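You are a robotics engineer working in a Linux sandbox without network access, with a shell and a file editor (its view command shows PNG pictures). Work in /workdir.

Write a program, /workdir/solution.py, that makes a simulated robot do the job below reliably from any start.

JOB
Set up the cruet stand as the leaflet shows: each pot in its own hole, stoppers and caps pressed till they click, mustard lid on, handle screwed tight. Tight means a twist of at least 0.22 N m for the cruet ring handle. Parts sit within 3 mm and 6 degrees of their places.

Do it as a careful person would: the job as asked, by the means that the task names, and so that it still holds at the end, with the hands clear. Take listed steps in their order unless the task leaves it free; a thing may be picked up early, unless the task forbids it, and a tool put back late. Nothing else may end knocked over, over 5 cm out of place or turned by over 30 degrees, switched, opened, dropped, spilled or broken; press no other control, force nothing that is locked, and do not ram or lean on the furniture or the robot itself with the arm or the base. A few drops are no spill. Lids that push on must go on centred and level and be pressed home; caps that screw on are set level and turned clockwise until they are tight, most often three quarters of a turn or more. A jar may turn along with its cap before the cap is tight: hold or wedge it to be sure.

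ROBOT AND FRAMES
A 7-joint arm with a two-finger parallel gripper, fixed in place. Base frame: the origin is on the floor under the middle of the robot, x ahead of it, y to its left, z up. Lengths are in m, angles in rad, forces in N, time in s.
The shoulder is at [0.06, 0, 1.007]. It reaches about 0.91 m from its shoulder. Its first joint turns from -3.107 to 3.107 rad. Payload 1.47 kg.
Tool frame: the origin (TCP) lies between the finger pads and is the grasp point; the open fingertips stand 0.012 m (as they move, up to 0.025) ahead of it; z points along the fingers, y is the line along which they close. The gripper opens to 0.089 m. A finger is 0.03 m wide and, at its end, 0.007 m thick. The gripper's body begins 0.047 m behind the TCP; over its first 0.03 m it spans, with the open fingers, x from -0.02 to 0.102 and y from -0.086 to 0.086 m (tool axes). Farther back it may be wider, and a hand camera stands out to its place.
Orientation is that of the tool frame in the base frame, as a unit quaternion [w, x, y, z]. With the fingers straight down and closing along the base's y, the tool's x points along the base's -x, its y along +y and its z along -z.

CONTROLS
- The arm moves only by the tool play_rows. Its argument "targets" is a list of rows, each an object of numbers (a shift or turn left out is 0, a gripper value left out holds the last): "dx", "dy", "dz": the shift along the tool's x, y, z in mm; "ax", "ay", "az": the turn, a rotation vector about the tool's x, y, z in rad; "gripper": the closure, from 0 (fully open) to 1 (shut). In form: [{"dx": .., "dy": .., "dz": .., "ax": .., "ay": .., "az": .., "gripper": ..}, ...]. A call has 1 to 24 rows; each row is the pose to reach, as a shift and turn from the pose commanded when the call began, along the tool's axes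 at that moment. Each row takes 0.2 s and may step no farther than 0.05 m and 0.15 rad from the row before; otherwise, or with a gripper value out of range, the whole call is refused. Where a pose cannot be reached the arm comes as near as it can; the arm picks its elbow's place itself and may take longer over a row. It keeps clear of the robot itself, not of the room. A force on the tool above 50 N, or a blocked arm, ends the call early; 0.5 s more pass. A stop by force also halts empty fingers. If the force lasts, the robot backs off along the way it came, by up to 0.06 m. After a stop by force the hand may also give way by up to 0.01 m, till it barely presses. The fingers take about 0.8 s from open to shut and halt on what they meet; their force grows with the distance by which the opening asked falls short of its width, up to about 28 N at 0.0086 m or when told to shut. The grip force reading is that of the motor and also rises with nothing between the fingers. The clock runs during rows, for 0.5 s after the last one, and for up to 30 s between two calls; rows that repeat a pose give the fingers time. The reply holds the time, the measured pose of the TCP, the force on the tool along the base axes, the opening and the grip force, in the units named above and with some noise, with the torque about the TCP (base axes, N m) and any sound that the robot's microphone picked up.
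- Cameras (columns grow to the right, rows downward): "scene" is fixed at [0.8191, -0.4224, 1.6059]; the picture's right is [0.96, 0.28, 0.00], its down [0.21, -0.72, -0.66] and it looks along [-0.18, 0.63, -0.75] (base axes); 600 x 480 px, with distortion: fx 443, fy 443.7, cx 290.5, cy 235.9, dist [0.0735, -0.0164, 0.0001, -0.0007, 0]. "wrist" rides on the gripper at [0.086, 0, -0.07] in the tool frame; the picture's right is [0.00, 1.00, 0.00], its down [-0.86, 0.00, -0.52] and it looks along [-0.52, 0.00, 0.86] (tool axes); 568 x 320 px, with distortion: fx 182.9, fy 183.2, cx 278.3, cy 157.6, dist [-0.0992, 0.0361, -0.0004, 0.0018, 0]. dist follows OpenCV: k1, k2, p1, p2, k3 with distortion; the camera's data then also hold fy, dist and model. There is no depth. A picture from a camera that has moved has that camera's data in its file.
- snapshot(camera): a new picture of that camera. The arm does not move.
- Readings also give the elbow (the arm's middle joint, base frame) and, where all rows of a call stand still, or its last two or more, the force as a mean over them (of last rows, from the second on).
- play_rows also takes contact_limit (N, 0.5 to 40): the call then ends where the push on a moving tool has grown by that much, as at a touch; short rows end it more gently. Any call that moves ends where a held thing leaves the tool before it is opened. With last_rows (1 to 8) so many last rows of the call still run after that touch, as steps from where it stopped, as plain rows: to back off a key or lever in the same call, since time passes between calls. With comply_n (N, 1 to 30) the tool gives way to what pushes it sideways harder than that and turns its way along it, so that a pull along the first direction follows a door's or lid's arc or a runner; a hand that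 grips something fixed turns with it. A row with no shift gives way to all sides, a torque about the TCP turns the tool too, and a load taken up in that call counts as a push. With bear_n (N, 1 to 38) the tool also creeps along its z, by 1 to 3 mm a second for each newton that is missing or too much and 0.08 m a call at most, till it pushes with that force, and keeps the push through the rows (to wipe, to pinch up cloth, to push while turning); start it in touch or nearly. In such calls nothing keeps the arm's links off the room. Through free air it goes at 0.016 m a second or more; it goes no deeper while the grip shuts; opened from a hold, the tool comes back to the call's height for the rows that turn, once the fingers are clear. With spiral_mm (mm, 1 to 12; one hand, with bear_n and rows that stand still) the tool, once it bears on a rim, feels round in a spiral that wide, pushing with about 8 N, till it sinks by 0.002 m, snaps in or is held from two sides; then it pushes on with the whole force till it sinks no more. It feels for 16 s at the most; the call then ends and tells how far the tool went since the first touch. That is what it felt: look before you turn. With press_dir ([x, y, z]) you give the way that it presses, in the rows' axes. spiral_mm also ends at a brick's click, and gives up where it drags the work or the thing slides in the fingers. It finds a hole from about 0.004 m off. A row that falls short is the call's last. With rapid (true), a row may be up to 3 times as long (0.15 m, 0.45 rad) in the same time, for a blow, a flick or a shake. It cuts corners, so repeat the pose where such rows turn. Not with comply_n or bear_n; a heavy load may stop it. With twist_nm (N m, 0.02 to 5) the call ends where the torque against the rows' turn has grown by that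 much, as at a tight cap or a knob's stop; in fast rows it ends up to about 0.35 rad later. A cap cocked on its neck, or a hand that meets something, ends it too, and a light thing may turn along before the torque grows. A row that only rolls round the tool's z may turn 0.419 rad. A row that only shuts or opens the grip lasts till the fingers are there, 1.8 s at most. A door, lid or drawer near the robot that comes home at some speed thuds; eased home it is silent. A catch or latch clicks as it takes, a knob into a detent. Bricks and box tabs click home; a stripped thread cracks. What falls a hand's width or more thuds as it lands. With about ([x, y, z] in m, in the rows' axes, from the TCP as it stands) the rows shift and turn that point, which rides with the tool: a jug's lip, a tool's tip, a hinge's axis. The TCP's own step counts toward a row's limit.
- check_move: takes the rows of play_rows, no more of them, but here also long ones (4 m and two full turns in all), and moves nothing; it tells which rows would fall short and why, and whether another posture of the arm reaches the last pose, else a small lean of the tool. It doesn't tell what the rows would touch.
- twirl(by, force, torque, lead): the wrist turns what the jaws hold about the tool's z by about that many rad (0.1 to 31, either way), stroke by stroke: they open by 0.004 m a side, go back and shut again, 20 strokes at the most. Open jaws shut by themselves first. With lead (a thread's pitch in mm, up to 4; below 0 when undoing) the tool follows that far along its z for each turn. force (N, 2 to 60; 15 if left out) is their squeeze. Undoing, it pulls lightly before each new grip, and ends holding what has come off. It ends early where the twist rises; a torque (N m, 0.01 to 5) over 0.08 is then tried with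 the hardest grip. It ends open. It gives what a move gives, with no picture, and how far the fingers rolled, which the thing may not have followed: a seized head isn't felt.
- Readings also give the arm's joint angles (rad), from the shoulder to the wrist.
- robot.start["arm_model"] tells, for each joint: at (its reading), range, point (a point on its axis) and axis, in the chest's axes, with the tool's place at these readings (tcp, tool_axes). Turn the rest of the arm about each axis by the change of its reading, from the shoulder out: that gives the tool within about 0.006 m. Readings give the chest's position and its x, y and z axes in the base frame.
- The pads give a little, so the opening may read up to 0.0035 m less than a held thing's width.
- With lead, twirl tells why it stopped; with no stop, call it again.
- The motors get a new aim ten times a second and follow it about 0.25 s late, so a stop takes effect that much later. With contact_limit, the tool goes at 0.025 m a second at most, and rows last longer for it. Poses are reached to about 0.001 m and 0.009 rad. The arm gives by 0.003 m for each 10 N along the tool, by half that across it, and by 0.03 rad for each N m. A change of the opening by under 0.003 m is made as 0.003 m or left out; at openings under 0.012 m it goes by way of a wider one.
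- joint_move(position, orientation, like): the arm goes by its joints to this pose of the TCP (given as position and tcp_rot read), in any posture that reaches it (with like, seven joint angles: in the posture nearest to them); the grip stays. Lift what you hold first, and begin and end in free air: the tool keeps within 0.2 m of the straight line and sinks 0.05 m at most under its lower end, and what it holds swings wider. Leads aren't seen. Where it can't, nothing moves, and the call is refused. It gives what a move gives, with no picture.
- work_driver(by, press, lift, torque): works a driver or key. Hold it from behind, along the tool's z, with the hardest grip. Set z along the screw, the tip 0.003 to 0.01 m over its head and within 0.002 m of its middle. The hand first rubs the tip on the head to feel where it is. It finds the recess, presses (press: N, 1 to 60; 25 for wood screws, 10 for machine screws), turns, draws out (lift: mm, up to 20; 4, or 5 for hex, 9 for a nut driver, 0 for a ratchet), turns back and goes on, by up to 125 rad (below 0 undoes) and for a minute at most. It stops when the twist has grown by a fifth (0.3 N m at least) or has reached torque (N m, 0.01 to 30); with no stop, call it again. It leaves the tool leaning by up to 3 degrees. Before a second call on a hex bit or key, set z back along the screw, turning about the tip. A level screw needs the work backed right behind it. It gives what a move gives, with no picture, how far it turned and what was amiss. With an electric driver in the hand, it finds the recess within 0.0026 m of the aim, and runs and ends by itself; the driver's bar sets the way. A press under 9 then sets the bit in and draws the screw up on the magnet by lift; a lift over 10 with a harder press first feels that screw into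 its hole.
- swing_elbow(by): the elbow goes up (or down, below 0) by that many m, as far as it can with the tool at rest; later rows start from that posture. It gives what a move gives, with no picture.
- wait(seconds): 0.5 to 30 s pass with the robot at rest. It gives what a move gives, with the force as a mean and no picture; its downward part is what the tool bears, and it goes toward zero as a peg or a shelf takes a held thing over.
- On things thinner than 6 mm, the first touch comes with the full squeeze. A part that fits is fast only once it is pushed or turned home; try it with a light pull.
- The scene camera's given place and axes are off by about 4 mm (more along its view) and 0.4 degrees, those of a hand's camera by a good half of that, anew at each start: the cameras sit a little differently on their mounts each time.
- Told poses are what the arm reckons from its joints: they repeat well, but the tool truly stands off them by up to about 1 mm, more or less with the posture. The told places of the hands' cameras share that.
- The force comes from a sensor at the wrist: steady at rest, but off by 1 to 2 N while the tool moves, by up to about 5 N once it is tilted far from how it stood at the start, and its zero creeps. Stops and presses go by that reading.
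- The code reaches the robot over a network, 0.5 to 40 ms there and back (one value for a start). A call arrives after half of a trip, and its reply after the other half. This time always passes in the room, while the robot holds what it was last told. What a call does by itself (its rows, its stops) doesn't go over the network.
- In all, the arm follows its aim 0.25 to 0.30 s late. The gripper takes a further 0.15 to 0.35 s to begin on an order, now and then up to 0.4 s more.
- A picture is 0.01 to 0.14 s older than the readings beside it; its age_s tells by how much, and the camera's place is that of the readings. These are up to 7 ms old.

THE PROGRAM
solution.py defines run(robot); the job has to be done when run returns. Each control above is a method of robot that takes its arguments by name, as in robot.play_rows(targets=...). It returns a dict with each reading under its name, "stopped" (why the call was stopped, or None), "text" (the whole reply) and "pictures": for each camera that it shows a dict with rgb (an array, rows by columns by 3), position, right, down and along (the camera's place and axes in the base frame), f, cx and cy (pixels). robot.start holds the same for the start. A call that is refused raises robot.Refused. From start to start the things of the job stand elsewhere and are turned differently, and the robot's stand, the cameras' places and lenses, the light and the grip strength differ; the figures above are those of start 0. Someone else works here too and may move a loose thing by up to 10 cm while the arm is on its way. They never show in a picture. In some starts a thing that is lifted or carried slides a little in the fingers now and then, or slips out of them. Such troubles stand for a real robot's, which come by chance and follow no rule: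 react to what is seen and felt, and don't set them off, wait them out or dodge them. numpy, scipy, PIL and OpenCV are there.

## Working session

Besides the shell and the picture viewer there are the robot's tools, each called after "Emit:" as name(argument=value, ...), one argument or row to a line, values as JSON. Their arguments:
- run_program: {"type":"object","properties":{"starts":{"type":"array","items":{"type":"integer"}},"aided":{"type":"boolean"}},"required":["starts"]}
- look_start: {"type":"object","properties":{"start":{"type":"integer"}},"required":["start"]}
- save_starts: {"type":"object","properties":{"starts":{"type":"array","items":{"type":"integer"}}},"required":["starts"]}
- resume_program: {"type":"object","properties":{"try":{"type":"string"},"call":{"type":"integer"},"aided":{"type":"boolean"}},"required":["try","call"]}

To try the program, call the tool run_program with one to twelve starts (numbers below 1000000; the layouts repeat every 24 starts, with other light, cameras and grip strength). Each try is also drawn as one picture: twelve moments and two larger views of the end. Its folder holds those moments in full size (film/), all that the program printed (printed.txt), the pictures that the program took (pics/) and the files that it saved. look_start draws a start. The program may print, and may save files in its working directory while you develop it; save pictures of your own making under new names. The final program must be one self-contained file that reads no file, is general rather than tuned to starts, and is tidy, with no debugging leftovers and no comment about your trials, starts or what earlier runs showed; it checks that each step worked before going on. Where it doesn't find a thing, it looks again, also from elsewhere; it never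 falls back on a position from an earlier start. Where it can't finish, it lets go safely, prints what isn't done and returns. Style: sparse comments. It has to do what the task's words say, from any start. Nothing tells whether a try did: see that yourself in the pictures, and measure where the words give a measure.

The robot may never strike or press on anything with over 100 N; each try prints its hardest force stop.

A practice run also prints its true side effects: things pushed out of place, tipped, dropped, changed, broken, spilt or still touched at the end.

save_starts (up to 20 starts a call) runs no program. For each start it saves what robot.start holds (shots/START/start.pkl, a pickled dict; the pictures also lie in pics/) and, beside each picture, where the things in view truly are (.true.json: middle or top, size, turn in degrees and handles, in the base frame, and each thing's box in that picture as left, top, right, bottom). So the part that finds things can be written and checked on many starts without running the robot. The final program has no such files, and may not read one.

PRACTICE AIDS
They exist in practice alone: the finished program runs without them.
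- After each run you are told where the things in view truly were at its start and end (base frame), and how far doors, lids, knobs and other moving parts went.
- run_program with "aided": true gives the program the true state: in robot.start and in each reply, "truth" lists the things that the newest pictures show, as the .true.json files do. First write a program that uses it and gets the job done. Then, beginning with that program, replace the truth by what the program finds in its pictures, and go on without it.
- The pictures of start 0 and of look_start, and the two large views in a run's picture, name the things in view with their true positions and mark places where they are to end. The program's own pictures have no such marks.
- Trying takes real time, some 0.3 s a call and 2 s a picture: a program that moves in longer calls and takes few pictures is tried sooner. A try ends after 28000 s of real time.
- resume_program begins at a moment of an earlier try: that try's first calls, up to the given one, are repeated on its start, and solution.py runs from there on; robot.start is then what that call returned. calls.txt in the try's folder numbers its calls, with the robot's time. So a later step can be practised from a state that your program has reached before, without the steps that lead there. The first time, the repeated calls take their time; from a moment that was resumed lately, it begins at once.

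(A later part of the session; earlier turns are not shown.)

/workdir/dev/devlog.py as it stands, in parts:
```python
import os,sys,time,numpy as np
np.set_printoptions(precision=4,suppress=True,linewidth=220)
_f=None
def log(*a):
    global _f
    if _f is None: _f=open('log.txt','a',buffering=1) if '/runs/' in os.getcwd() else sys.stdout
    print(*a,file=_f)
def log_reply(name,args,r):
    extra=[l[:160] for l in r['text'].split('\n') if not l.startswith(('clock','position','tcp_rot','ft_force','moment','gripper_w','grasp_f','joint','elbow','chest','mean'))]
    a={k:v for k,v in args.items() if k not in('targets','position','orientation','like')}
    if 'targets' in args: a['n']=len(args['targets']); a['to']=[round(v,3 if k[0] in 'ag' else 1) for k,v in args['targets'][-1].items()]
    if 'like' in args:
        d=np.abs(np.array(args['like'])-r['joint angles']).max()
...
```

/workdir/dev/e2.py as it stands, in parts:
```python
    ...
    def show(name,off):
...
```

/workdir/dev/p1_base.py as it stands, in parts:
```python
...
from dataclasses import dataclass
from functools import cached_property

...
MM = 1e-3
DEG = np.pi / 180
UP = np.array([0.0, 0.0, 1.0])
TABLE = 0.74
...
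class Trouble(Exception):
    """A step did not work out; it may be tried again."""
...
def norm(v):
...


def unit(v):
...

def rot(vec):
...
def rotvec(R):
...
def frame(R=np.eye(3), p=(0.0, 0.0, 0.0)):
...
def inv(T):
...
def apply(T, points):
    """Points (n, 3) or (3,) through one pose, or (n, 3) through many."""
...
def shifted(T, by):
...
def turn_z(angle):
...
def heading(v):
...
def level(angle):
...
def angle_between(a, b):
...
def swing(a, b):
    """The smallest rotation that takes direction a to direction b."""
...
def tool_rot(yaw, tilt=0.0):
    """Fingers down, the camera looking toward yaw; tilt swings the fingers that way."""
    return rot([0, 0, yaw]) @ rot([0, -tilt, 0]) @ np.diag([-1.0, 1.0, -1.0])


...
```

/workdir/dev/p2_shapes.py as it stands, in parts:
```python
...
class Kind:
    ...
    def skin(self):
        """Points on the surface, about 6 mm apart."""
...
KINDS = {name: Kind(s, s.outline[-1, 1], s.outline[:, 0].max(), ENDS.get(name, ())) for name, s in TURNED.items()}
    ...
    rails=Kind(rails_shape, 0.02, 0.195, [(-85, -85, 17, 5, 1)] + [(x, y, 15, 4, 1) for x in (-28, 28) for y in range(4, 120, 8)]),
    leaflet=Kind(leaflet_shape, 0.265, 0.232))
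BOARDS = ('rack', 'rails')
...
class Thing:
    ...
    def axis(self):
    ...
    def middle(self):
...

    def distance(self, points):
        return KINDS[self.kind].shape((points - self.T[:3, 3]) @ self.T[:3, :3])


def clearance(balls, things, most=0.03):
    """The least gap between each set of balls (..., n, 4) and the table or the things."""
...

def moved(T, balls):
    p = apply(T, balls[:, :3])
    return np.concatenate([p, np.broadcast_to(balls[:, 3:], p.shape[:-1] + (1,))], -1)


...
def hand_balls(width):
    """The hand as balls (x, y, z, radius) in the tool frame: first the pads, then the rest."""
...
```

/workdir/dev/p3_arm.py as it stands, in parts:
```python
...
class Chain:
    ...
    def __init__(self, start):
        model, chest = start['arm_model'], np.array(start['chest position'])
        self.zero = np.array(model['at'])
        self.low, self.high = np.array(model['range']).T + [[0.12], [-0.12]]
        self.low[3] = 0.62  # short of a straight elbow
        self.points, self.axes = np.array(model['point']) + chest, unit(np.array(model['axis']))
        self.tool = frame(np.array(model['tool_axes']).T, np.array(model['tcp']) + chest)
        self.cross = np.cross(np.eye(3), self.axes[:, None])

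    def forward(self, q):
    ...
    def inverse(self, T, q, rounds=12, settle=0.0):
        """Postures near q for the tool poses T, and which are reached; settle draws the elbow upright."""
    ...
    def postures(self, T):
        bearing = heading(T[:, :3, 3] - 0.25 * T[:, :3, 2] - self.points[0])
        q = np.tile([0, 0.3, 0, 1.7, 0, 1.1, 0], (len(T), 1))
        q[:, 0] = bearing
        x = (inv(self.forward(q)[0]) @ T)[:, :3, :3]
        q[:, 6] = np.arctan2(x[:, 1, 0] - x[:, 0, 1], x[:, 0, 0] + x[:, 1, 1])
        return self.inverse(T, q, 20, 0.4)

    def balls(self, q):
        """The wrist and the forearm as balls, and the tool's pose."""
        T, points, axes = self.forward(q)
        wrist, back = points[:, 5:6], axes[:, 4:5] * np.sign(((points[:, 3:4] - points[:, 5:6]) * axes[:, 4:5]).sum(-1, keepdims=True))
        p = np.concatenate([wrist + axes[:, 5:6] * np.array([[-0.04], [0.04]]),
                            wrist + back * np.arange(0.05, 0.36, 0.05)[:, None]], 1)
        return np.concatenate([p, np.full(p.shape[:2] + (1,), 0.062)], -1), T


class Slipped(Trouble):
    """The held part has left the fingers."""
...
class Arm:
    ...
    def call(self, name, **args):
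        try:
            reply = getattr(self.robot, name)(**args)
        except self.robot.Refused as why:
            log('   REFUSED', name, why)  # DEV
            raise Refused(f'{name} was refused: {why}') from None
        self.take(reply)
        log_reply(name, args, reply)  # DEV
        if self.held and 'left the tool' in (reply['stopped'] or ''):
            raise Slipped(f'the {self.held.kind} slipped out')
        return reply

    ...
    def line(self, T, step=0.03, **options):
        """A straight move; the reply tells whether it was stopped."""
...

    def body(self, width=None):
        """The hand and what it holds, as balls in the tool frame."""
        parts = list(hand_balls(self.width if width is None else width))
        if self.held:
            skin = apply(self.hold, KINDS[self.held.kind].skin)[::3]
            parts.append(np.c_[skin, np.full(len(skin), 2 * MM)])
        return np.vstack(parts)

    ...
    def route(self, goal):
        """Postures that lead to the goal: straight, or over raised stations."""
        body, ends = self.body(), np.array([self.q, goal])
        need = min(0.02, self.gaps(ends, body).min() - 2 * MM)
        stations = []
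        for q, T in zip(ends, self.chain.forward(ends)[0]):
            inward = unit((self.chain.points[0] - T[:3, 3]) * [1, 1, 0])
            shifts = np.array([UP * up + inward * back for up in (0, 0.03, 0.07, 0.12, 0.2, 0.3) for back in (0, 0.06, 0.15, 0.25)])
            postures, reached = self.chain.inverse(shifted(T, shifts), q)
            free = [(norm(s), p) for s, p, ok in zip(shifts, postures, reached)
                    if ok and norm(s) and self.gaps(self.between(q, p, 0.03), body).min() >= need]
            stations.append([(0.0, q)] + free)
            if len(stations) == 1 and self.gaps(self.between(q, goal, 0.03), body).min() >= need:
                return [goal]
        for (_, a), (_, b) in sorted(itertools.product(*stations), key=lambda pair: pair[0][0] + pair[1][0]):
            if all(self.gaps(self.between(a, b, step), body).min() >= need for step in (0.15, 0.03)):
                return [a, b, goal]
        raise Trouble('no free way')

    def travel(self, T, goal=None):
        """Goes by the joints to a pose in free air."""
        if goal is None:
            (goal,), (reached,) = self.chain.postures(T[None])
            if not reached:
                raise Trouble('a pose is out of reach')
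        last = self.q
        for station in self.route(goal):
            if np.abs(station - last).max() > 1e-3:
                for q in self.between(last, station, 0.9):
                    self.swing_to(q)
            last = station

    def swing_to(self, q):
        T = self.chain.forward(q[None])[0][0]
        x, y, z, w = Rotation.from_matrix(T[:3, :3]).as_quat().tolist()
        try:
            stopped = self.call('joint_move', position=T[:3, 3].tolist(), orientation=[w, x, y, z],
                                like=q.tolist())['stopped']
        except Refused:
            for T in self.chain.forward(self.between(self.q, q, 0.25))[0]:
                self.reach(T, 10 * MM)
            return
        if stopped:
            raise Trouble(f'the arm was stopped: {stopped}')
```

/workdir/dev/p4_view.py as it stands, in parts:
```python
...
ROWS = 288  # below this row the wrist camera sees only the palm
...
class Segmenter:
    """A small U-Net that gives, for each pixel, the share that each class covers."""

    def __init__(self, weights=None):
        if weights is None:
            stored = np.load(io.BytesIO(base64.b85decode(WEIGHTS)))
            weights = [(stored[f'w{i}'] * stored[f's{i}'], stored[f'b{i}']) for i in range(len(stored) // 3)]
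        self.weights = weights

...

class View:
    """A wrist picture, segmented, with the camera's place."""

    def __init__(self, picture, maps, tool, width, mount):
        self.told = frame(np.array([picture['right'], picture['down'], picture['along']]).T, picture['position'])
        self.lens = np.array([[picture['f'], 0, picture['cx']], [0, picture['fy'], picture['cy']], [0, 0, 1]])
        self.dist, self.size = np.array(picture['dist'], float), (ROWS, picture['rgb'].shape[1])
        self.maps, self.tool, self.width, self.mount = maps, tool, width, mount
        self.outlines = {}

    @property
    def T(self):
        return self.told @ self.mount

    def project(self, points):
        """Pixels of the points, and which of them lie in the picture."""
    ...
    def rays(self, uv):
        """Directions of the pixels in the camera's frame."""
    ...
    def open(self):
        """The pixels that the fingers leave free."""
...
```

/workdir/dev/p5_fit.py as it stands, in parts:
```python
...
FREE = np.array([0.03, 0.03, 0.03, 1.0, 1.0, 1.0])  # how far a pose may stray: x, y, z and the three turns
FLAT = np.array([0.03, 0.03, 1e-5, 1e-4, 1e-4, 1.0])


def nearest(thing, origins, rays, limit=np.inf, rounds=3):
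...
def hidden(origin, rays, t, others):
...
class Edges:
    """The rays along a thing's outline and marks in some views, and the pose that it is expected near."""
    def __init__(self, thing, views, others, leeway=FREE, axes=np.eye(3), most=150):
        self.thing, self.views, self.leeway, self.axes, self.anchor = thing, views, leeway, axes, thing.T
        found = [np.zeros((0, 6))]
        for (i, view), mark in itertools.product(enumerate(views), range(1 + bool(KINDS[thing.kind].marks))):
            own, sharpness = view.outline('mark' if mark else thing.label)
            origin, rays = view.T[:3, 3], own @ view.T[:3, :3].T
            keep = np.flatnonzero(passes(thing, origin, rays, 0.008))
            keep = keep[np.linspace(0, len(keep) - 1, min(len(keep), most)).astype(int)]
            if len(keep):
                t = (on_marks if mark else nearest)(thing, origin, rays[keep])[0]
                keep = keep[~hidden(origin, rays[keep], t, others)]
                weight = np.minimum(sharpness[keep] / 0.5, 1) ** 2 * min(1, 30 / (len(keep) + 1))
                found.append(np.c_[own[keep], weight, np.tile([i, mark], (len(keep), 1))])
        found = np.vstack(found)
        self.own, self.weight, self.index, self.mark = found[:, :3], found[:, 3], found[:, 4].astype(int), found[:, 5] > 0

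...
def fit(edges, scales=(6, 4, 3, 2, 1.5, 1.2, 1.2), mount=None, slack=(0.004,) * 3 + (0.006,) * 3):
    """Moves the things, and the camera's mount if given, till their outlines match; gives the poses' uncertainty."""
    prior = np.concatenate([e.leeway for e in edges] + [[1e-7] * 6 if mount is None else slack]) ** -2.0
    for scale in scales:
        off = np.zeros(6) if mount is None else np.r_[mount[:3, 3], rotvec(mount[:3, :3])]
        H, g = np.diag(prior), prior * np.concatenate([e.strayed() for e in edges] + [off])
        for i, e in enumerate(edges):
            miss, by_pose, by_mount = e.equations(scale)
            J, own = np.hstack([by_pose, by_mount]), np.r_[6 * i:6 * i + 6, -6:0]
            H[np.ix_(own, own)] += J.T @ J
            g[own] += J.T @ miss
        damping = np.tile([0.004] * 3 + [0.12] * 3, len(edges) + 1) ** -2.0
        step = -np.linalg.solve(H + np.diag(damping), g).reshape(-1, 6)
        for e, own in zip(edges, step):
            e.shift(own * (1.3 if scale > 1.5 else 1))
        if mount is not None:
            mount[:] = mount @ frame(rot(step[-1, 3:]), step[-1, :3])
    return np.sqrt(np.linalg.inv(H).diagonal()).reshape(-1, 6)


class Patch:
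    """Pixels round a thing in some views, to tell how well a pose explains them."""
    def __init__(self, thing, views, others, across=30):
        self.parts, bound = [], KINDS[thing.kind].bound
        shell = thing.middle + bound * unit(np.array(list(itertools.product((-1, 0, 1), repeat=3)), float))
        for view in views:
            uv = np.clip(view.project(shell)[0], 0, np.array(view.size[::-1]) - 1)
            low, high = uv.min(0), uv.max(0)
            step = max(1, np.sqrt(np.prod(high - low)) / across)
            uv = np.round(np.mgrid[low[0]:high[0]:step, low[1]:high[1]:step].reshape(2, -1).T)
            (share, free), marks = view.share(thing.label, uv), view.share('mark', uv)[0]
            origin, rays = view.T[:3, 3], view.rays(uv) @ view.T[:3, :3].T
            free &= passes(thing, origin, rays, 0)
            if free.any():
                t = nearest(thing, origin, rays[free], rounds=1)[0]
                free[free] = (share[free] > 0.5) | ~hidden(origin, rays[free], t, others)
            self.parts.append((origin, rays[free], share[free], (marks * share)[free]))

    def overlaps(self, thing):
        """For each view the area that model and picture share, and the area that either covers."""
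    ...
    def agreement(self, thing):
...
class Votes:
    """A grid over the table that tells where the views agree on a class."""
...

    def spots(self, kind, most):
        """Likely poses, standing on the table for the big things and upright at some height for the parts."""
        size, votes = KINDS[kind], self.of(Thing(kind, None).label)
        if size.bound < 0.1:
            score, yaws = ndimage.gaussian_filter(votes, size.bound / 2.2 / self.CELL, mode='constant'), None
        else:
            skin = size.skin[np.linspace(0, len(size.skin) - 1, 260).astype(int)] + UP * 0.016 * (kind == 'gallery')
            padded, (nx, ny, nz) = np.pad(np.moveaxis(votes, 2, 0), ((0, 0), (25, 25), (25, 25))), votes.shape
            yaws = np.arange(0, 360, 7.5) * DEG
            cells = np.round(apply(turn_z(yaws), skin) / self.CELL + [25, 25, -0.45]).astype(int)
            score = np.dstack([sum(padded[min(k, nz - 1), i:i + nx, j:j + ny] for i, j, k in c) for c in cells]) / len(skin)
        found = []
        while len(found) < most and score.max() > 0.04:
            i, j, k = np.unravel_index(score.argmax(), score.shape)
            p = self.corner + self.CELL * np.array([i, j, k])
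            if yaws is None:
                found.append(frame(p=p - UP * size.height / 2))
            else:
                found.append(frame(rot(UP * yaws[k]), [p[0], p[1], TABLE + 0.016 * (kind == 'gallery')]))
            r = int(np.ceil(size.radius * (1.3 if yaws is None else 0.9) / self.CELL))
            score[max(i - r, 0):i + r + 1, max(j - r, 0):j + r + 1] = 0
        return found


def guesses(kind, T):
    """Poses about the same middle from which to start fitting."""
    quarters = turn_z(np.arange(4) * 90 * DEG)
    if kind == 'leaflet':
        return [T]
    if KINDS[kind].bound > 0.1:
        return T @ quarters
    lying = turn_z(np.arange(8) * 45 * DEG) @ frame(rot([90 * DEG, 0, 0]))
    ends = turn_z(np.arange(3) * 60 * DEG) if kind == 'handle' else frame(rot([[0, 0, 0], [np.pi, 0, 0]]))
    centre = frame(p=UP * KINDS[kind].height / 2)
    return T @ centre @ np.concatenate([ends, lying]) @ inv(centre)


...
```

View /workdir/view/a.png

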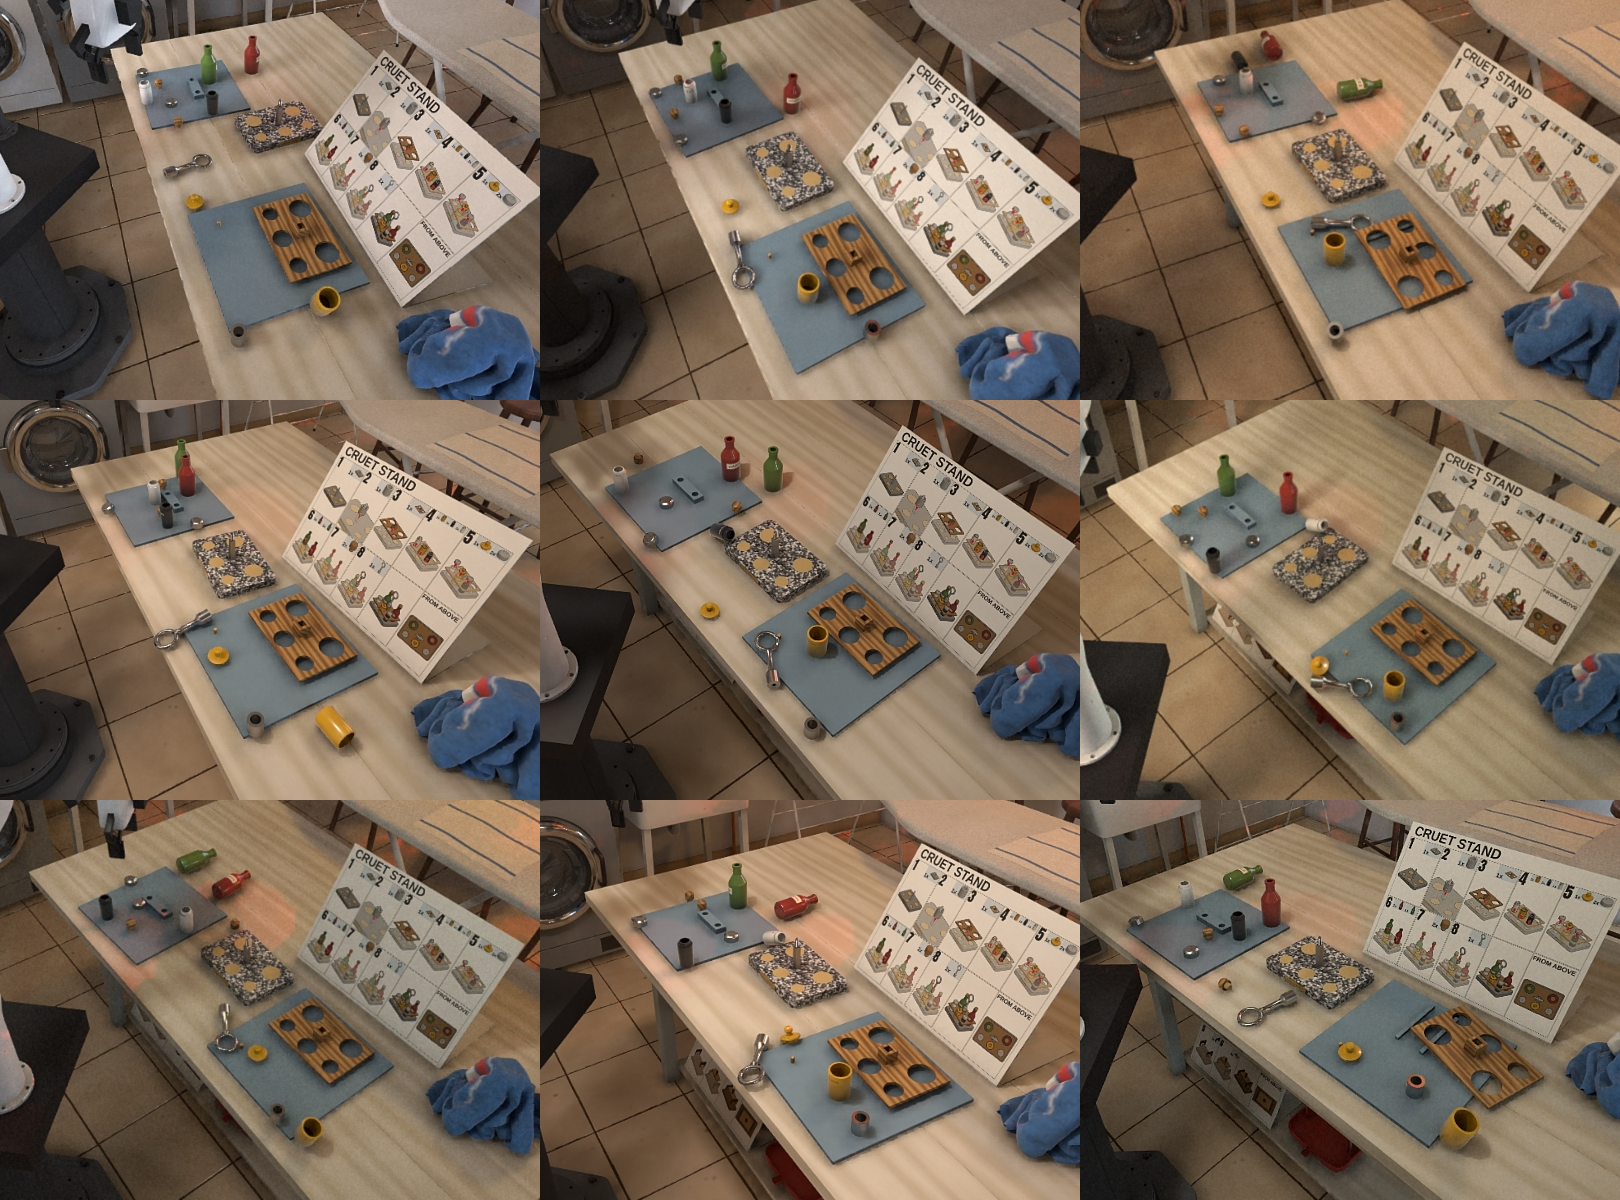

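```bash
cd /workdir/dev; python3 - <<'E'
s=open('p1_base.py').read()
s=s.replace("""    return rot([0, 0, yaw]) @ rot([0, -tilt, 0]) @ np.diag([-1.0, 1.0, -1.0])""","""    return rot(np.multiply.outer(yaw, UP)) @ rot(np.multiply.outer(tilt, [0, -1, 0])) @ np.diag([-1.0, 1.0, -1.0])


def grid(*axes):
    \"\"\"Every combination of the values, one array for each axis.\"\"\"
    return [values.ravel() for values in np.meshgrid(*axes, indexing='ij')]


def short_of(value, enough):
    return np.maximum(0, 1 - value / enough)""")
s=s.replace("from functools import cached_property","from functools import cache, cached_property")
open('p1_base.py','w').write(s)

s=open('p2_shapes.py').read()
s=s.replace("""    leaflet=Kind(leaflet_shape, 0.265, 0.232))""","""    leaflet=Kind(leaflet_shape, 0.265, 0.232), unknown=Kind(lambda p: p[..., 2] - 0.27, 0.27, 3.0))""")
s=s.replace("""    def distance(self, points):""","""    def skin(self, most):
        points = KINDS[self.kind].skin
        return apply(self.T, points[np.linspace(0, len(points) - 1, min(most, len(points))).astype(int)])

    def distance(self, points):""")
s=s.replace("""def moved(T, balls):""","""def as_balls(points, radius=0.0):
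    return np.concatenate([points, np.full(points.shape[:-1] + (1,), radius)], -1)


def floor_under(point, things):
    column = np.array([(*point[:2], z) for z in np.arange(TABLE, max(point[2], TABLE + MM), 0.5 * MM)])
    return column[clearance(as_balls(column[:, None]), things) < 0.1 * MM, 2].max()


def moved(T, balls):""")
open('p2_shapes.py','w').write(s)

s=open('p4_view.py').read()
s=s.replace("""class View:
    \"\"\"A wrist picture, segmented, with the camera's place.\"\"\"

    def __init__(self, picture, maps, tool, width, mount):
        self.told = frame(np.array([picture['right'], picture['down'], picture['along']]).T, picture['position'])
""","""def camera_pose(picture):
    return frame(np.array([picture['right'], picture['down'], picture['along']]).T, picture['position'])


class View:
    \"\"\"A wrist picture, segmented, with the camera's place.\"\"\"

    def __init__(self, picture, maps, tool, width, mount):
        self.told = camera_pose(picture)
""").replace("        self.outlines = {}\n","        self.outlines, self.carried = {}, []\n")
s=s.replace("""    def __init__(self, weights=None):
        if weights is None:
""","""    def __init__(self, weights=None):
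        if weights is None and 'WEIGHTS' not in globals():  # DEV
            weights = dev_weights()  # DEV
        if weights is None:
""")
open('p4_view.py','w').write(s)

s=open('p5_fit.py').read()
s=s.replace("hidden(origin, rays[keep], t, others)","hidden(origin, rays[keep], t, others + view.carried)")
s=s.replace("hidden(origin, rays[free], t, others)","hidden(origin, rays[free], t, others + view.carried)")
s=s.replace("""FLAT = np.array([0.03, 0.03, 1e-5, 1e-4, 1e-4, 1.0])
""","""FLAT = np.array([0.03, 0.03, 1e-5, 1e-4, 1e-4, 1.0])
LEVEL = np.array([0.03, 0.03, 5e-4, 1e-4, 1e-4, 1.0])
""")
i=s.index("def guesses(kind, T):")
s=s[:i]+'''def about_middle(kind, T, turns):
    centre = frame(p=UP * KINDS[kind].height / 2)
    return T @ centre @ turns @ inv(centre)


def guesses(kind, T):
    """Poses about the same middle from which to start fitting."""
    if kind == 'leaflet':
        return T @ turn_z(np.array([-25, 0, 25]) * DEG)
    if KINDS[kind].bound > 0.1:
        return T @ turn_z(np.arange(4) * 90 * DEG)
    lying = turn_z(np.arange(8) * 45 * DEG) @ frame(rot([90 * DEG, 0, 0]))
    ends = turn_z(np.arange(3) * 60 * DEG) if kind == 'handle' else np.array([np.eye(4), FLIP])
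    upright = frame(p=Thing(kind, T).middle - UP * KINDS[kind].height / 2)
    return np.concatenate([[T], about_middle(kind, upright, np.concatenate([ends, lying]))])


def leeway_of(kind):
    if kind == 'gallery':
        return np.array([0.03, 0.03, 0.01, 0.15, 0.15, 1.0])
    return FLAT if KINDS[kind].bound > 0.1 else FREE


def refine(thing, views, others, leeway=None, scales=(3, 2, 1.5, 1.2, 1.2), **options):
    fit([Edges(thing, views, others, leeway_of(thing.kind) if leeway is None else leeway, **options)], scales)
    return thing


def standing(thing, way, height):
    """The thing stood on one end, with that end at the height."""
    R = swing(thing.axis, way * UP) @ thing.T[:3, :3]
    return Thing(thing.kind, frame(R, [*thing.middle[:2], height + KINDS[thing.kind].height * (way < 0)]))


def identify(kind, T, views, others, seat=None):
    """The pose near T that best explains the views, how well it does, and its lead over quite different poses."""
    tries = [Thing(kind, guess) for guess in guesses(kind, T)]
    patch = Patch(tries[0], views, others)
    edges = Edges(tries[0], views, others, leeway_of(kind), most=40)
    for thing in tries:
        edges.thing, edges.anchor = thing, thing.T
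        fit([edges], (10, 6, 4, 3, 2, 2))
    tries = [refine(thing, views, others, most=80) for thing in sorted(tries, key=patch.agreement)[-3:]]
    best, small = max(tries, key=patch.agreement), KINDS[kind].bound < 0.1
    if small:
        tries.append(refine(Thing(kind, about_middle(kind, best.T, FLIP)), views, others, most=80))
        floor = floor_under(best.middle, others)
        stands = [(1, floor), (-1, floor)] + ([] if seat is None or norm(seat - best.middle) > 0.08 else [(1, seat[2])])
        tries += [refine(standing(best, way, height), views, others, LEVEL, most=80) for way, height in stands]
    patch = Patch(best, views, others, 45)
    scores = np.array([patch.agreement(thing) + 0.02 * (i > 3) for i, thing in enumerate(tries)])
    best = tries[scores.argmax()]
    turn = np.array([angle_between(*(t.axis if small else t.T[:3, 0] for t in (thing, best))) for thing in tries])
    rivals = scores[(turn > 50 * DEG) & ((turn < 130 * DEG) | (kind != 'sleeve'))]
    return best, scores.max(), scores.max() - rivals.max(initial=0)


def presence(view, thing, others):
    """How much of the thing the view should show, and how much of that it does show."""
    points, origin = thing.skin(60), view.T[:3, 3]
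    share, free = view.share(thing.label, *view.project(points))
    if free.any():
        sight = points[free] - origin
        free[free] = ~hidden(origin, unit(sight), norm(sight), others + view.carried)
    return free.mean(), share[free].sum() / max(free.sum(), 1)
'''
s=s.replace("LEVEL = np.array","FLIP = frame(rot([np.pi, 0, 0]))\nLEVEL = np.array")
s=s.replace("FLIP = frame(rot([np.pi, 0, 0]))\nLEVEL = np.array([0.03, 0.03, 5e-4, 1e-4, 1e-4, 1.0])\n","LEVEL = np.array([0.03, 0.03, 5e-4, 1e-4, 1e-4, 1.0])\nFLIP = frame(rot([np.pi, 0, 0]))\n")
s=s.replace("""            skin = size.skin[np.linspace(0, len(size.skin) - 1, 260).astype(int)] + UP * 0.016 * (kind == 'gallery')
""","""            skin = Thing(kind, frame(p=UP * lift)).skin(260)
""").replace("""    def spots(self, kind, most):
        \"\"\"Likely poses, standing on the table for the big things and upright at some height for the parts.\"\"\"
""","""    def spots(self, kind, most, lift=0.0):
        \"\"\"Likely poses: big things level and that far above the table, parts upright at any height.\"\"\"
""").replace("TABLE + 0.016 * (kind == 'gallery')]))","TABLE + lift]))")
s=s.replace("""gives the poses' uncertainty.\"\"\"""","""\"\"\"""").replace("till their outlines match; \"\"\"","till their outlines match.\"\"\"")
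s=s.replace("    return np.sqrt(np.linalg.inv(H).diagonal()).reshape(-1, 6)\n","")
open('p5_fit.py','w').write(s)
E
cat >> devlog.py <<'E'
def dev_weights():
    import pickle
    return pickle.load(open('/workdir/nets/current.pkl','rb'))
E
cat ../nets/n4.log; python3 - <<'E'
import pickle,glob,numpy as np
# moves by the other person in the data runs
for r in sorted(glob.glob('/workdir/runs/01[12]_start*/fitted.pkl')):
    F=pickle.load(open(r,'rb')); 
    for e in F['I']:
        if e['idx'][0]>0 or e['idx'][-1]<len(F['own'])-1: print(r[14:26],e['k'],e['idx'][0],e['idx'][-1],e['t']['centre'],e['t']['yaw'],e['t']['tilt'])
E
```

```text
188912 params 987 pictures
500 loss 0.2984 edge 0.2732 42s
1000 loss 0.3267 edge 0.2812 82s
1500 loss 0.3270 edge 0.2843 123s
2000 loss 0.3190 edge 0.2811 163s
2500 loss 0.3227 edge 0.2837 201s
3000 loss 0.3238 edge 0.2841 242s
3500 loss 0.3228 edge 0.2870 283s
4000 loss 0.3424 edge 0.2854 325s
4500 loss 0.3250 edge 0.2871 368s
012_start242 foot 0 37 [0.476, 0.311, 0.789] 67.0 0
012_start242 foot 40 66 [0.492, 0.364, 0.789] 68.0 0
012_start254 foot 0 42 [0.591, 0.277, 0.789] -51.0 0
012_start254 foot 45 65 [0.517, 0.215, 0.789] -53.0 0
012_start256 lid 0 49 [0.339, 0.186, 0.754] 33.0 0
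012_start256 lid 52 66 [0.344, 0.187, 0.754] 28.0 0
012_start258 stopper 0 24 [0.199, 0.485, 0.762] 43.0 0
012_start258 stopper 27 65 [0.225, 0.424, 0.76] 23.0 92
```

```bash
cd /workdir/dev; python3 - <<'E'
s=open('p3_arm.py').read()
a=s.index("    def body(self, width=None):"); b=s.index("    def swing_to(self, q):")
s=s[:a]+'''    def nudge(self, by, **options):
        return self.line(shifted(self.T, by), **options)

    def body(self):
        """The hand and what it holds, as balls in the tool frame."""
        parts = list(hand_balls(self.width))
        if self.held:
            parts.append(as_balls(Thing(self.held.kind, self.hold).skin(300), 2 * MM))
        return np.vstack(parts)

    def gaps(self, q, body):
        """How clear the postures are, and where they put the tool."""
        links, T = self.chain.balls(q)
        others = [thing for thing in self.things if thing is not self.held]
        return clearance(np.concatenate([moved(T, body), links], 1), others), T[:, :3, 3]

    @staticmethod
    def between(a, b, step):
        count = int(np.ceil(max(np.abs(b - a)[:6].max(), abs(b - a)[6] / 4, 1e-6) / step))
        return a + np.linspace(0, 1, count + 1)[1:, None] * (b - a)

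    def route(self, goal):
        """Postures that lead to the goal: straight, or over raised stations."""
        body, ends = self.body(), np.array([self.q, goal])
        end_gaps, end_points = self.gaps(ends, body)

        def free(a, b, step=0.02):
            gaps, points = self.gaps(self.between(a, b, step), body)
            need = end_gaps - 2 * MM + 0.15 * norm(points[:, None] - end_points)
            return (gaps >= np.minimum(need.min(1), 0.025)).all()

        if free(self.q, goal):
            return [goal]
        stations = []
        for q, T in zip(ends, self.chain.forward(ends)[0]):
            up, back = grid([0, 0.03, 0.07, 0.12, 0.2, 0.3], [0, 0.04, 0.12, 0.25])
            inward = unit((self.chain.points[0] - T[:3, 3]) * [1, 1, 0])
            postures, reached = self.chain.inverse(shifted(T, np.outer(up, UP) + np.outer(back, inward)), q)
            stations.append([(cost, p) for cost, p, ok in zip(up + 1.5 * back, postures, reached) if ok and free(q, p)])
        for (_, a), (_, b) in sorted(itertools.product(*stations), key=lambda pair: pair[0][0] + pair[1][0]):
            if free(a, b, 0.15) and free(a, b):
                return [a, b, goal]
        raise Trouble('there is no free way')

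    def travel(self, T, goal=None):
        """Goes by the joints to a pose in free air."""
        if goal is None:
            (goal,), (reached,) = self.chain.postures(T[None])
            if not reached:
                raise Trouble('a pose is out of reach')
        last = self.q
        for station in self.route(goal):
            if np.abs(station - last).max() > 3e-3:
                for q in self.between(last, station, 0.9):
                    self.swing_to(q)
            last = station

'''+s[b:]
s=s.replace("""            raise Slipped(f'the {self.held.kind} slipped out')
""","""            part, self.held = self.held, None
            part.T = shifted(part.T, UP * (TABLE + KINDS[part.kind].radius - part.middle[2]))
            raise Slipped(f'the {part.kind} slipped out')
""")
s=s.replace("""        return np.concatenate([p, np.full(p.shape[:2] + (1,), 0.062)], -1), T""","""        return as_balls(p, 0.062), T""")
s=s.replace("""        wrist, back = points[:, 5:6], axes[:, 4:5] * np.sign(((points[:, 3:4] - points[:, 5:6]) * axes[:, 4:5]).sum(-1, keepdims=True))
""","""        wrist, forearm = points[:, 5:6], axes[:, 4:5]
        back = forearm * np.sign(((points[:, 3:4] - wrist) * forearm).sum(-1, keepdims=True))
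""")
s=s.replace("""        self.cross = np.cross(np.eye(3), self.axes[:, None])
""","""        self.cross, self.shoulder = np.cross(np.eye(3), self.axes[:, None]), self.points[1]
""")
s=s.replace("self.chain.points[0]","self.chain.shoulder").replace("- self.points[0])","- self.shoulder)")
open('p3_arm.py','w').write(s)
E
python3 - <<'E'
import pickle,numpy as np
s=pickle.load(open('/workdir/shots/0/start.pkl','rb')); print(np.array(s['arm_model']['point'])+s['chest position'])
E
cat > p6_eyes.py <<'E'
from p5_fit import *  # DEV


# ---------------------------------------------------------------- keeping track of the things

PARTS = ('sleeve', 'mustard', 'pepper', 'salt', 'lid', 'cap', 'cap', 'vinegar', 'oil', 'stopper', 'stopper', 'handle')
# Stations of a sweep over the table: bearing from the shoulder, reach, the camera's heading against the bearing, tilt.
SWEEP = ((85, 0.53, -90, -10), (55, 0.53, -90, -10), (25, 0.53, -90, -10), (-20, 0.53, 90, -10), (10, 0.53, 90, -10),
         (40, 0.53, 90, -10), (40, 0.5, -20, 15), (0, 0.5, 20, 15))


class Eyes:
    """Keeps the things' poses up to date from the wrist camera."""

    def __init__(self, arm):
        self.arm, self.things, self.segment, self.mount = arm, arm.things, Segmenter(), np.eye(4)
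        self.camera = inv(arm.T) @ camera_pose(arm.robot.start['pictures']['wrist'])

    def others(self, thing):
        return [other for other in self.things if other is not thing and other is not self.arm.held]

    def named(self, kind):
        return [thing for thing in self.things if thing.kind == kind]

    @property
    def stand(self):
        """The part of the stand that is best seen."""
        return next(thing for kind in ('gallery', 'foot') for thing in self.named(kind) if thing.placed)

    def look(self):
        picture, held = self.arm.robot.snapshot(camera='wrist')['pictures']['wrist'], self.arm.held
        tool = camera_pose(picture) @ inv(self.camera)
        view = View(picture, self.segment(picture['rgb'][:ROWS]), tool, self.arm.width, self.mount)
        if held:
            self.check_hold(view)
            view.carried = [Thing(held.kind, tool @ self.arm.hold)]
        log_view(self, picture, view)  # DEV
        return view

    def glance(self, point, distance, earlier=(), about=None):
        """Looks at the point from a free place, and from another side than the earlier views did."""
        yaw, tilt, right, down, far = grid(np.arange(16) * 22.5 * DEG, np.array([-20, 0, 20, 40]) * DEG,
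                                           [-0.45, 0, 0.45], [-0.3, -0.05], [1, 1.25, 1.6])
        R, ray = tool_rot(yaw, tilt), unit(np.c_[right, down, np.ones_like(far)])
        T = frame(R, point - (R @ apply(self.camera, ray * distance * far[:, None])[..., None])[..., 0])
        back = unit((T @ self.camera)[:, :3, 3] - point)
        cost = 2.5 * (far - 1) + 0.6 * np.abs(right) + 0.4 * np.abs(tilt) + np.abs(angle_between(back, UP) - 0.6)
        cost += 2 * hidden(point, back, distance * far, self.others(about))
        for view in earlier:
            cost += 4 * short_of(angle_between(back, view.T[:3, 3] - point), 50 * DEG) ** 2
            cost += 0.3 * R[:, :, 0] @ view.tool[:3, 0]
        q, reached = self.arm.chain.postures(T)
        cost += 0.35 * np.abs(q - self.arm.q)[:, :6].max(1) + 0.08 * np.abs(q - self.arm.q)[:, 6]
        cost[~reached | (self.arm.gaps(q, self.arm.body())[0] < 0.025)] = np.inf
        for i in np.argsort(cost)[:8]:
            if np.isfinite(cost[i]) and self.arm.route(q[i]):
                self.arm.travel(T[i], q[i])
                return self.look()
        raise Trouble('there is no place to look from')

    def glances(self, point, distance, count, about=None):
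        views = []
        for _ in range(count):
            views.append(self.glance(point, distance, views, about))
        return views

    def sweep(self, turn=0.0):
        views = []
        for bearing, reach, facing, tilt in SWEEP:
            bearing = (bearing + turn) * DEG
            place = self.arm.chain.shoulder * [1, 1, 0] + reach * level(bearing) + UP * (TABLE + 0.38)
            self.arm.travel(frame(tool_rot(bearing + facing * DEG, tilt * DEG), place))
            views.append(self.look())
        return views

    def survey(self):
        """Finds everything, and how the camera really sits on the hand."""
        self.things.append(Thing('unknown', frame(p=UP * TABLE)))
        self.arm.nudge(UP * max(0.0, TABLE + 0.35 - self.arm.T[2, 3]))
        views = []
        for turn in (0, 12, -12):
            views += self.sweep(turn)
            found = self.take_stock(views)
            if {'foot', 'leaflet', 'gallery'} <= {thing.kind for thing in found}:
                break
        else:
            raise Trouble('the foot, the gallery and the leaflet are not all to be found')
        self.things[:] = found
        log_things(self, 'survey')  # DEV
        foot = self.named('foot')[0]
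        foot.placed = True
        close = self.examine(foot, 4)
        for scales in ((6, 4, 3, 2), (2, 1.5, 1.2, 1.2)):
            fit([Edges(foot, close, self.others(foot), FLAT)], scales, self.mount)
        log('mount', self.mount[:3, 3] / MM, rotvec(self.mount[:3, :3]) / MM)  # DEV
        for thing in self.things:
            if thing is not foot:
                refine(thing, views + close, self.others(thing), most=60)
        log_things(self, 'calibrated')  # DEV

    def take_stock(self, views):
        found, centre = [], self.arm.chain.shoulder + 0.48 * level(25 * DEG)
        low, high = Votes(views, centre, 0.6, 0.12), Votes(views, centre, 0.7, 0.27)
        for kind in ('foot', 'leaflet', 'gallery'):
            found += self.find(kind, high if kind == 'leaflet' else low, found)
        boards = [[identify(kind, T, views, found)[:2] for kind in BOARDS] for T in low.spots('rack', 2)]
        if len(boards) == 2:
            pairs = (boards[0][0], boards[1][1]), (boards[0][1], boards[1][0])
            found += [board for board, _ in max(pairs, key=lambda pair: pair[0][1] + pair[1][1])]
        for kind in PARTS:
            found += self.find(kind, low, found)
        return found

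    @staticmethod
    def find(kind, votes, others, lift=None, enough=0.25):
        """The best thing of that kind in the votes' views that is not among the others, in a list."""
        spots = votes.spots(kind, 2 + 2 * (kind in PARTS), 0.016 * (kind == 'gallery') if lift is None else lift)
        twins = [other.middle for other in others if other.kind == kind]
        found = [identify(kind, T, votes.views, others)[:2] for T in spots]
        log('  find', kind, [(np.round(t.middle, 3), round(a, 2)) for t, a in found])  # DEV
        found = [(thing, agreement) for thing, agreement in found if agreement > enough
                 and all(norm(thing.middle - twin) > 1.2 * KINDS[kind].radius for twin in twins)]
        return [max(found, key=lambda pair: pair[1])[0]] if found else []

    def search(self, kind, point, others, lift=None):
        """Looks for a thing round the point, then all over the table."""
        found = self.find(kind, Votes(self.glances(point, 0.3, 3), point, 0.25, 0.17), others, lift, 0.35)
        for turn in (6, -15):
            centre = self.arm.chain.shoulder + 0.48 * level(25 * DEG)
            found = found or self.find(kind, Votes(self.sweep(turn), centre, 0.6, 0.17), others, lift)
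        if not found:
            raise Trouble(f'the {kind} is nowhere to be seen')
        return found[0]

    def seek(self, thing):
        """Finds a thing again that is not where it was."""
        log('SEEK', thing.kind)  # DEV
        if thing is not self.stand:
            thing.T = self.search(thing.kind, thing.middle, self.others(thing)).T
            return
        loose = [other for other in self.others(thing) if not other.placed]
        T = self.search(thing.kind, thing.middle, loose, thing.T[2, 3] - TABLE).T
        turns = T @ turn_z(np.array([0, np.pi]))
        T = turns[(turns[:, :3, 0] @ thing.T[:3, 0]).argmax()] if thing.kind == 'gallery' else T
        self.move_stand(frame(rot(UP * heading(T[:3, 0])), [*T[:2, 3], thing.T[2, 3]]))

    def move_stand(self, T):
        change = T @ inv(self.stand.T)
        for thing in self.things:
            if thing.placed:
                thing.T = change @ thing.T

    def follow_stand(self, views):
        """Fits the stand anew; tells whether it is about where it was."""
        stand, others = self.stand, self.others(self.stand)
        now = refine(Thing(stand.kind, stand.T), views, others, FLAT, (8, 5, 3, 2, 1.5, 1.2, 1.2))
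        agreement = Patch(now, views[-1:], others).agreement(now)
        shift = norm(now.skin(20) - stand.skin(20)).max()
        log('  stand %s %.2f shift %.1f' % (stand.kind, agreement, shift / MM))  # DEV
        if agreement > 0.6:
            self.move_stand(now.T)
        return agreement > 0.6 and shift < 5 * MM

    def examine_stand(self, count=2):
        for _ in range(4):
            views = self.glances(self.stand.middle, 0.24, count, self.stand)
            if self.follow_stand(views):
                return views
            self.seek(self.stand)
        raise Trouble('the stand cannot be made out')

    def examine(self, thing, count=2, seat=None):
        """Fixes a thing's pose from close by, and gives the views; looks for it if it is not there."""
        views, big = [], KINDS[thing.kind].bound > 0.1
        for _ in range(count + 8):
            view = self.glance(thing.middle, 0.125 + KINDS[thing.kind].bound, views, thing)
            if presence(view, thing, self.others(thing))[1] < (0.6 if big else 0.2):
                self.seek(thing)
                views = []
                continue
            views.append(view)
            if len(views) < 2:
                continue
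            found, agreement, lead = identify(thing.kind, thing.T, views, self.others(thing), seat)
            shared, either = Patch(found, views, self.others(thing)).overlaps(found).T
            each, thing.T = shared / (either + 3), found.T
            log('  examine %s %.2f lead %.2f' % (thing.kind, agreement, lead), each.round(2), log_error(thing))  # DEV
            if each.min() < 0.6 * each.max() or agreement < 0.45:
                views = views[1:]
            elif len(views) >= count and (lead > 0.04 or len(views) >= 4):
                return views
        raise Trouble(f'the {thing.kind} cannot be made out')

    def notice(self, views, subject):
        """Updates the neighbours from the views; tells whether all of them are still there."""
        gone = []
        for thing in self.others(subject):
            if thing.label in ('board', 'leaflet') or thing.placed and thing is not self.stand:
                continue
            near = [view for view in views if norm(thing.middle - view.T[:3, 3]) < 0.38]
            seen = [(view, *presence(view, thing, self.others(thing))) for view in near]
            seen = [(view, share) for view, visible, share in seen if visible > (0.25 if thing.placed else 0.7)]
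            if seen and max(share for _, share in seen) < (0.5 if thing.placed else 0.12):
                gone.append(thing)
            elif len(seen) > 1 and thing.kind in PARTS and norm(thing.middle - subject.middle) < 0.16:
                found, agreement, _ = identify(thing.kind, thing.T, [view for view, _ in seen], self.others(thing))
                if agreement > 0.5:
                    thing.T = found.T
        for thing in gone:
            self.seek(thing)
        return not gone

    def check_hold(self, view):
        """Corrects the pose of the held part in the fingers."""
        arm, axes = self.arm, view.tool[:3, :3]
        T, flat = view.tool @ arm.hold, 0.3 if arm.held.kind != 'gallery' else 0.1
        firm = refine(Thing(arm.held.kind, T), [view], [], np.array([4e-4, 1e-4, 4e-4, 0.002, 0.01, 0.002]), axes=axes)
        slid = refine(Thing(arm.held.kind, T), [view], [], np.array([0.01, 1e-4, 0.01, 0.002, flat, 0.002]),
                      (10, 6, 4, 3, 2, 1.5, 1.2, 1.2), axes=axes)
        patch = Patch(firm, [view], [], 45)
        agreements = patch.agreement(firm), patch.agreement(slid)
        log_hold(self, view, firm, slid, agreements)  # DEV
        if max(agreements) > 0.45:
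            arm.hold = inv(view.tool) @ (slid if agreements[1] > agreements[0] + 0.025 else firm).T
            arm.held.T = arm.T @ arm.hold
E
python3 - <<'E'
s=open('/workdir/dev/p3_arm.py').read()
s=s.replace("""        \"\"\"Postures that lead to the goal: straight, or over raised stations.\"\"\"""","""        \"\"\"Postures that lead to the goal, straight or over raised stations; none if there is no way.\"\"\"""")
s=s.replace("""        raise Trouble('there is no free way')

    def travel""","""        return []

    def travel""")
s=s.replace("""        last = self.q
        for station in self.route(goal):
""","""        last, stations = self.q, self.route(goal)
        if not stations:
            raise Trouble('there is no free way')
        for station in stations:
""")
open('/workdir/dev/p3_arm.py','w').write(s)
E
cat ../nets/n4.log | tail -2
```

```text
[[ 5.9900e-02 -1.0000e-04  1.0070e+00]
 [ 5.9900e-02 -1.0000e-04  1.0070e+00]
 [ 8.2700e-02  2.2890e-01  1.1883e+00]
 [ 1.2870e-01  2.1060e-01  1.2056e+00]
 [ 4.0710e-01 -1.1000e-03  1.2372e+00]
 [ 4.0710e-01 -1.1000e-03  1.2372e+00]
 [ 4.5950e-01 -5.6100e-02  1.1402e+00]]
5000 loss 0.3287 edge 0.2826 408s
5500 loss 0.3235 edge 0.2882 447s
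```

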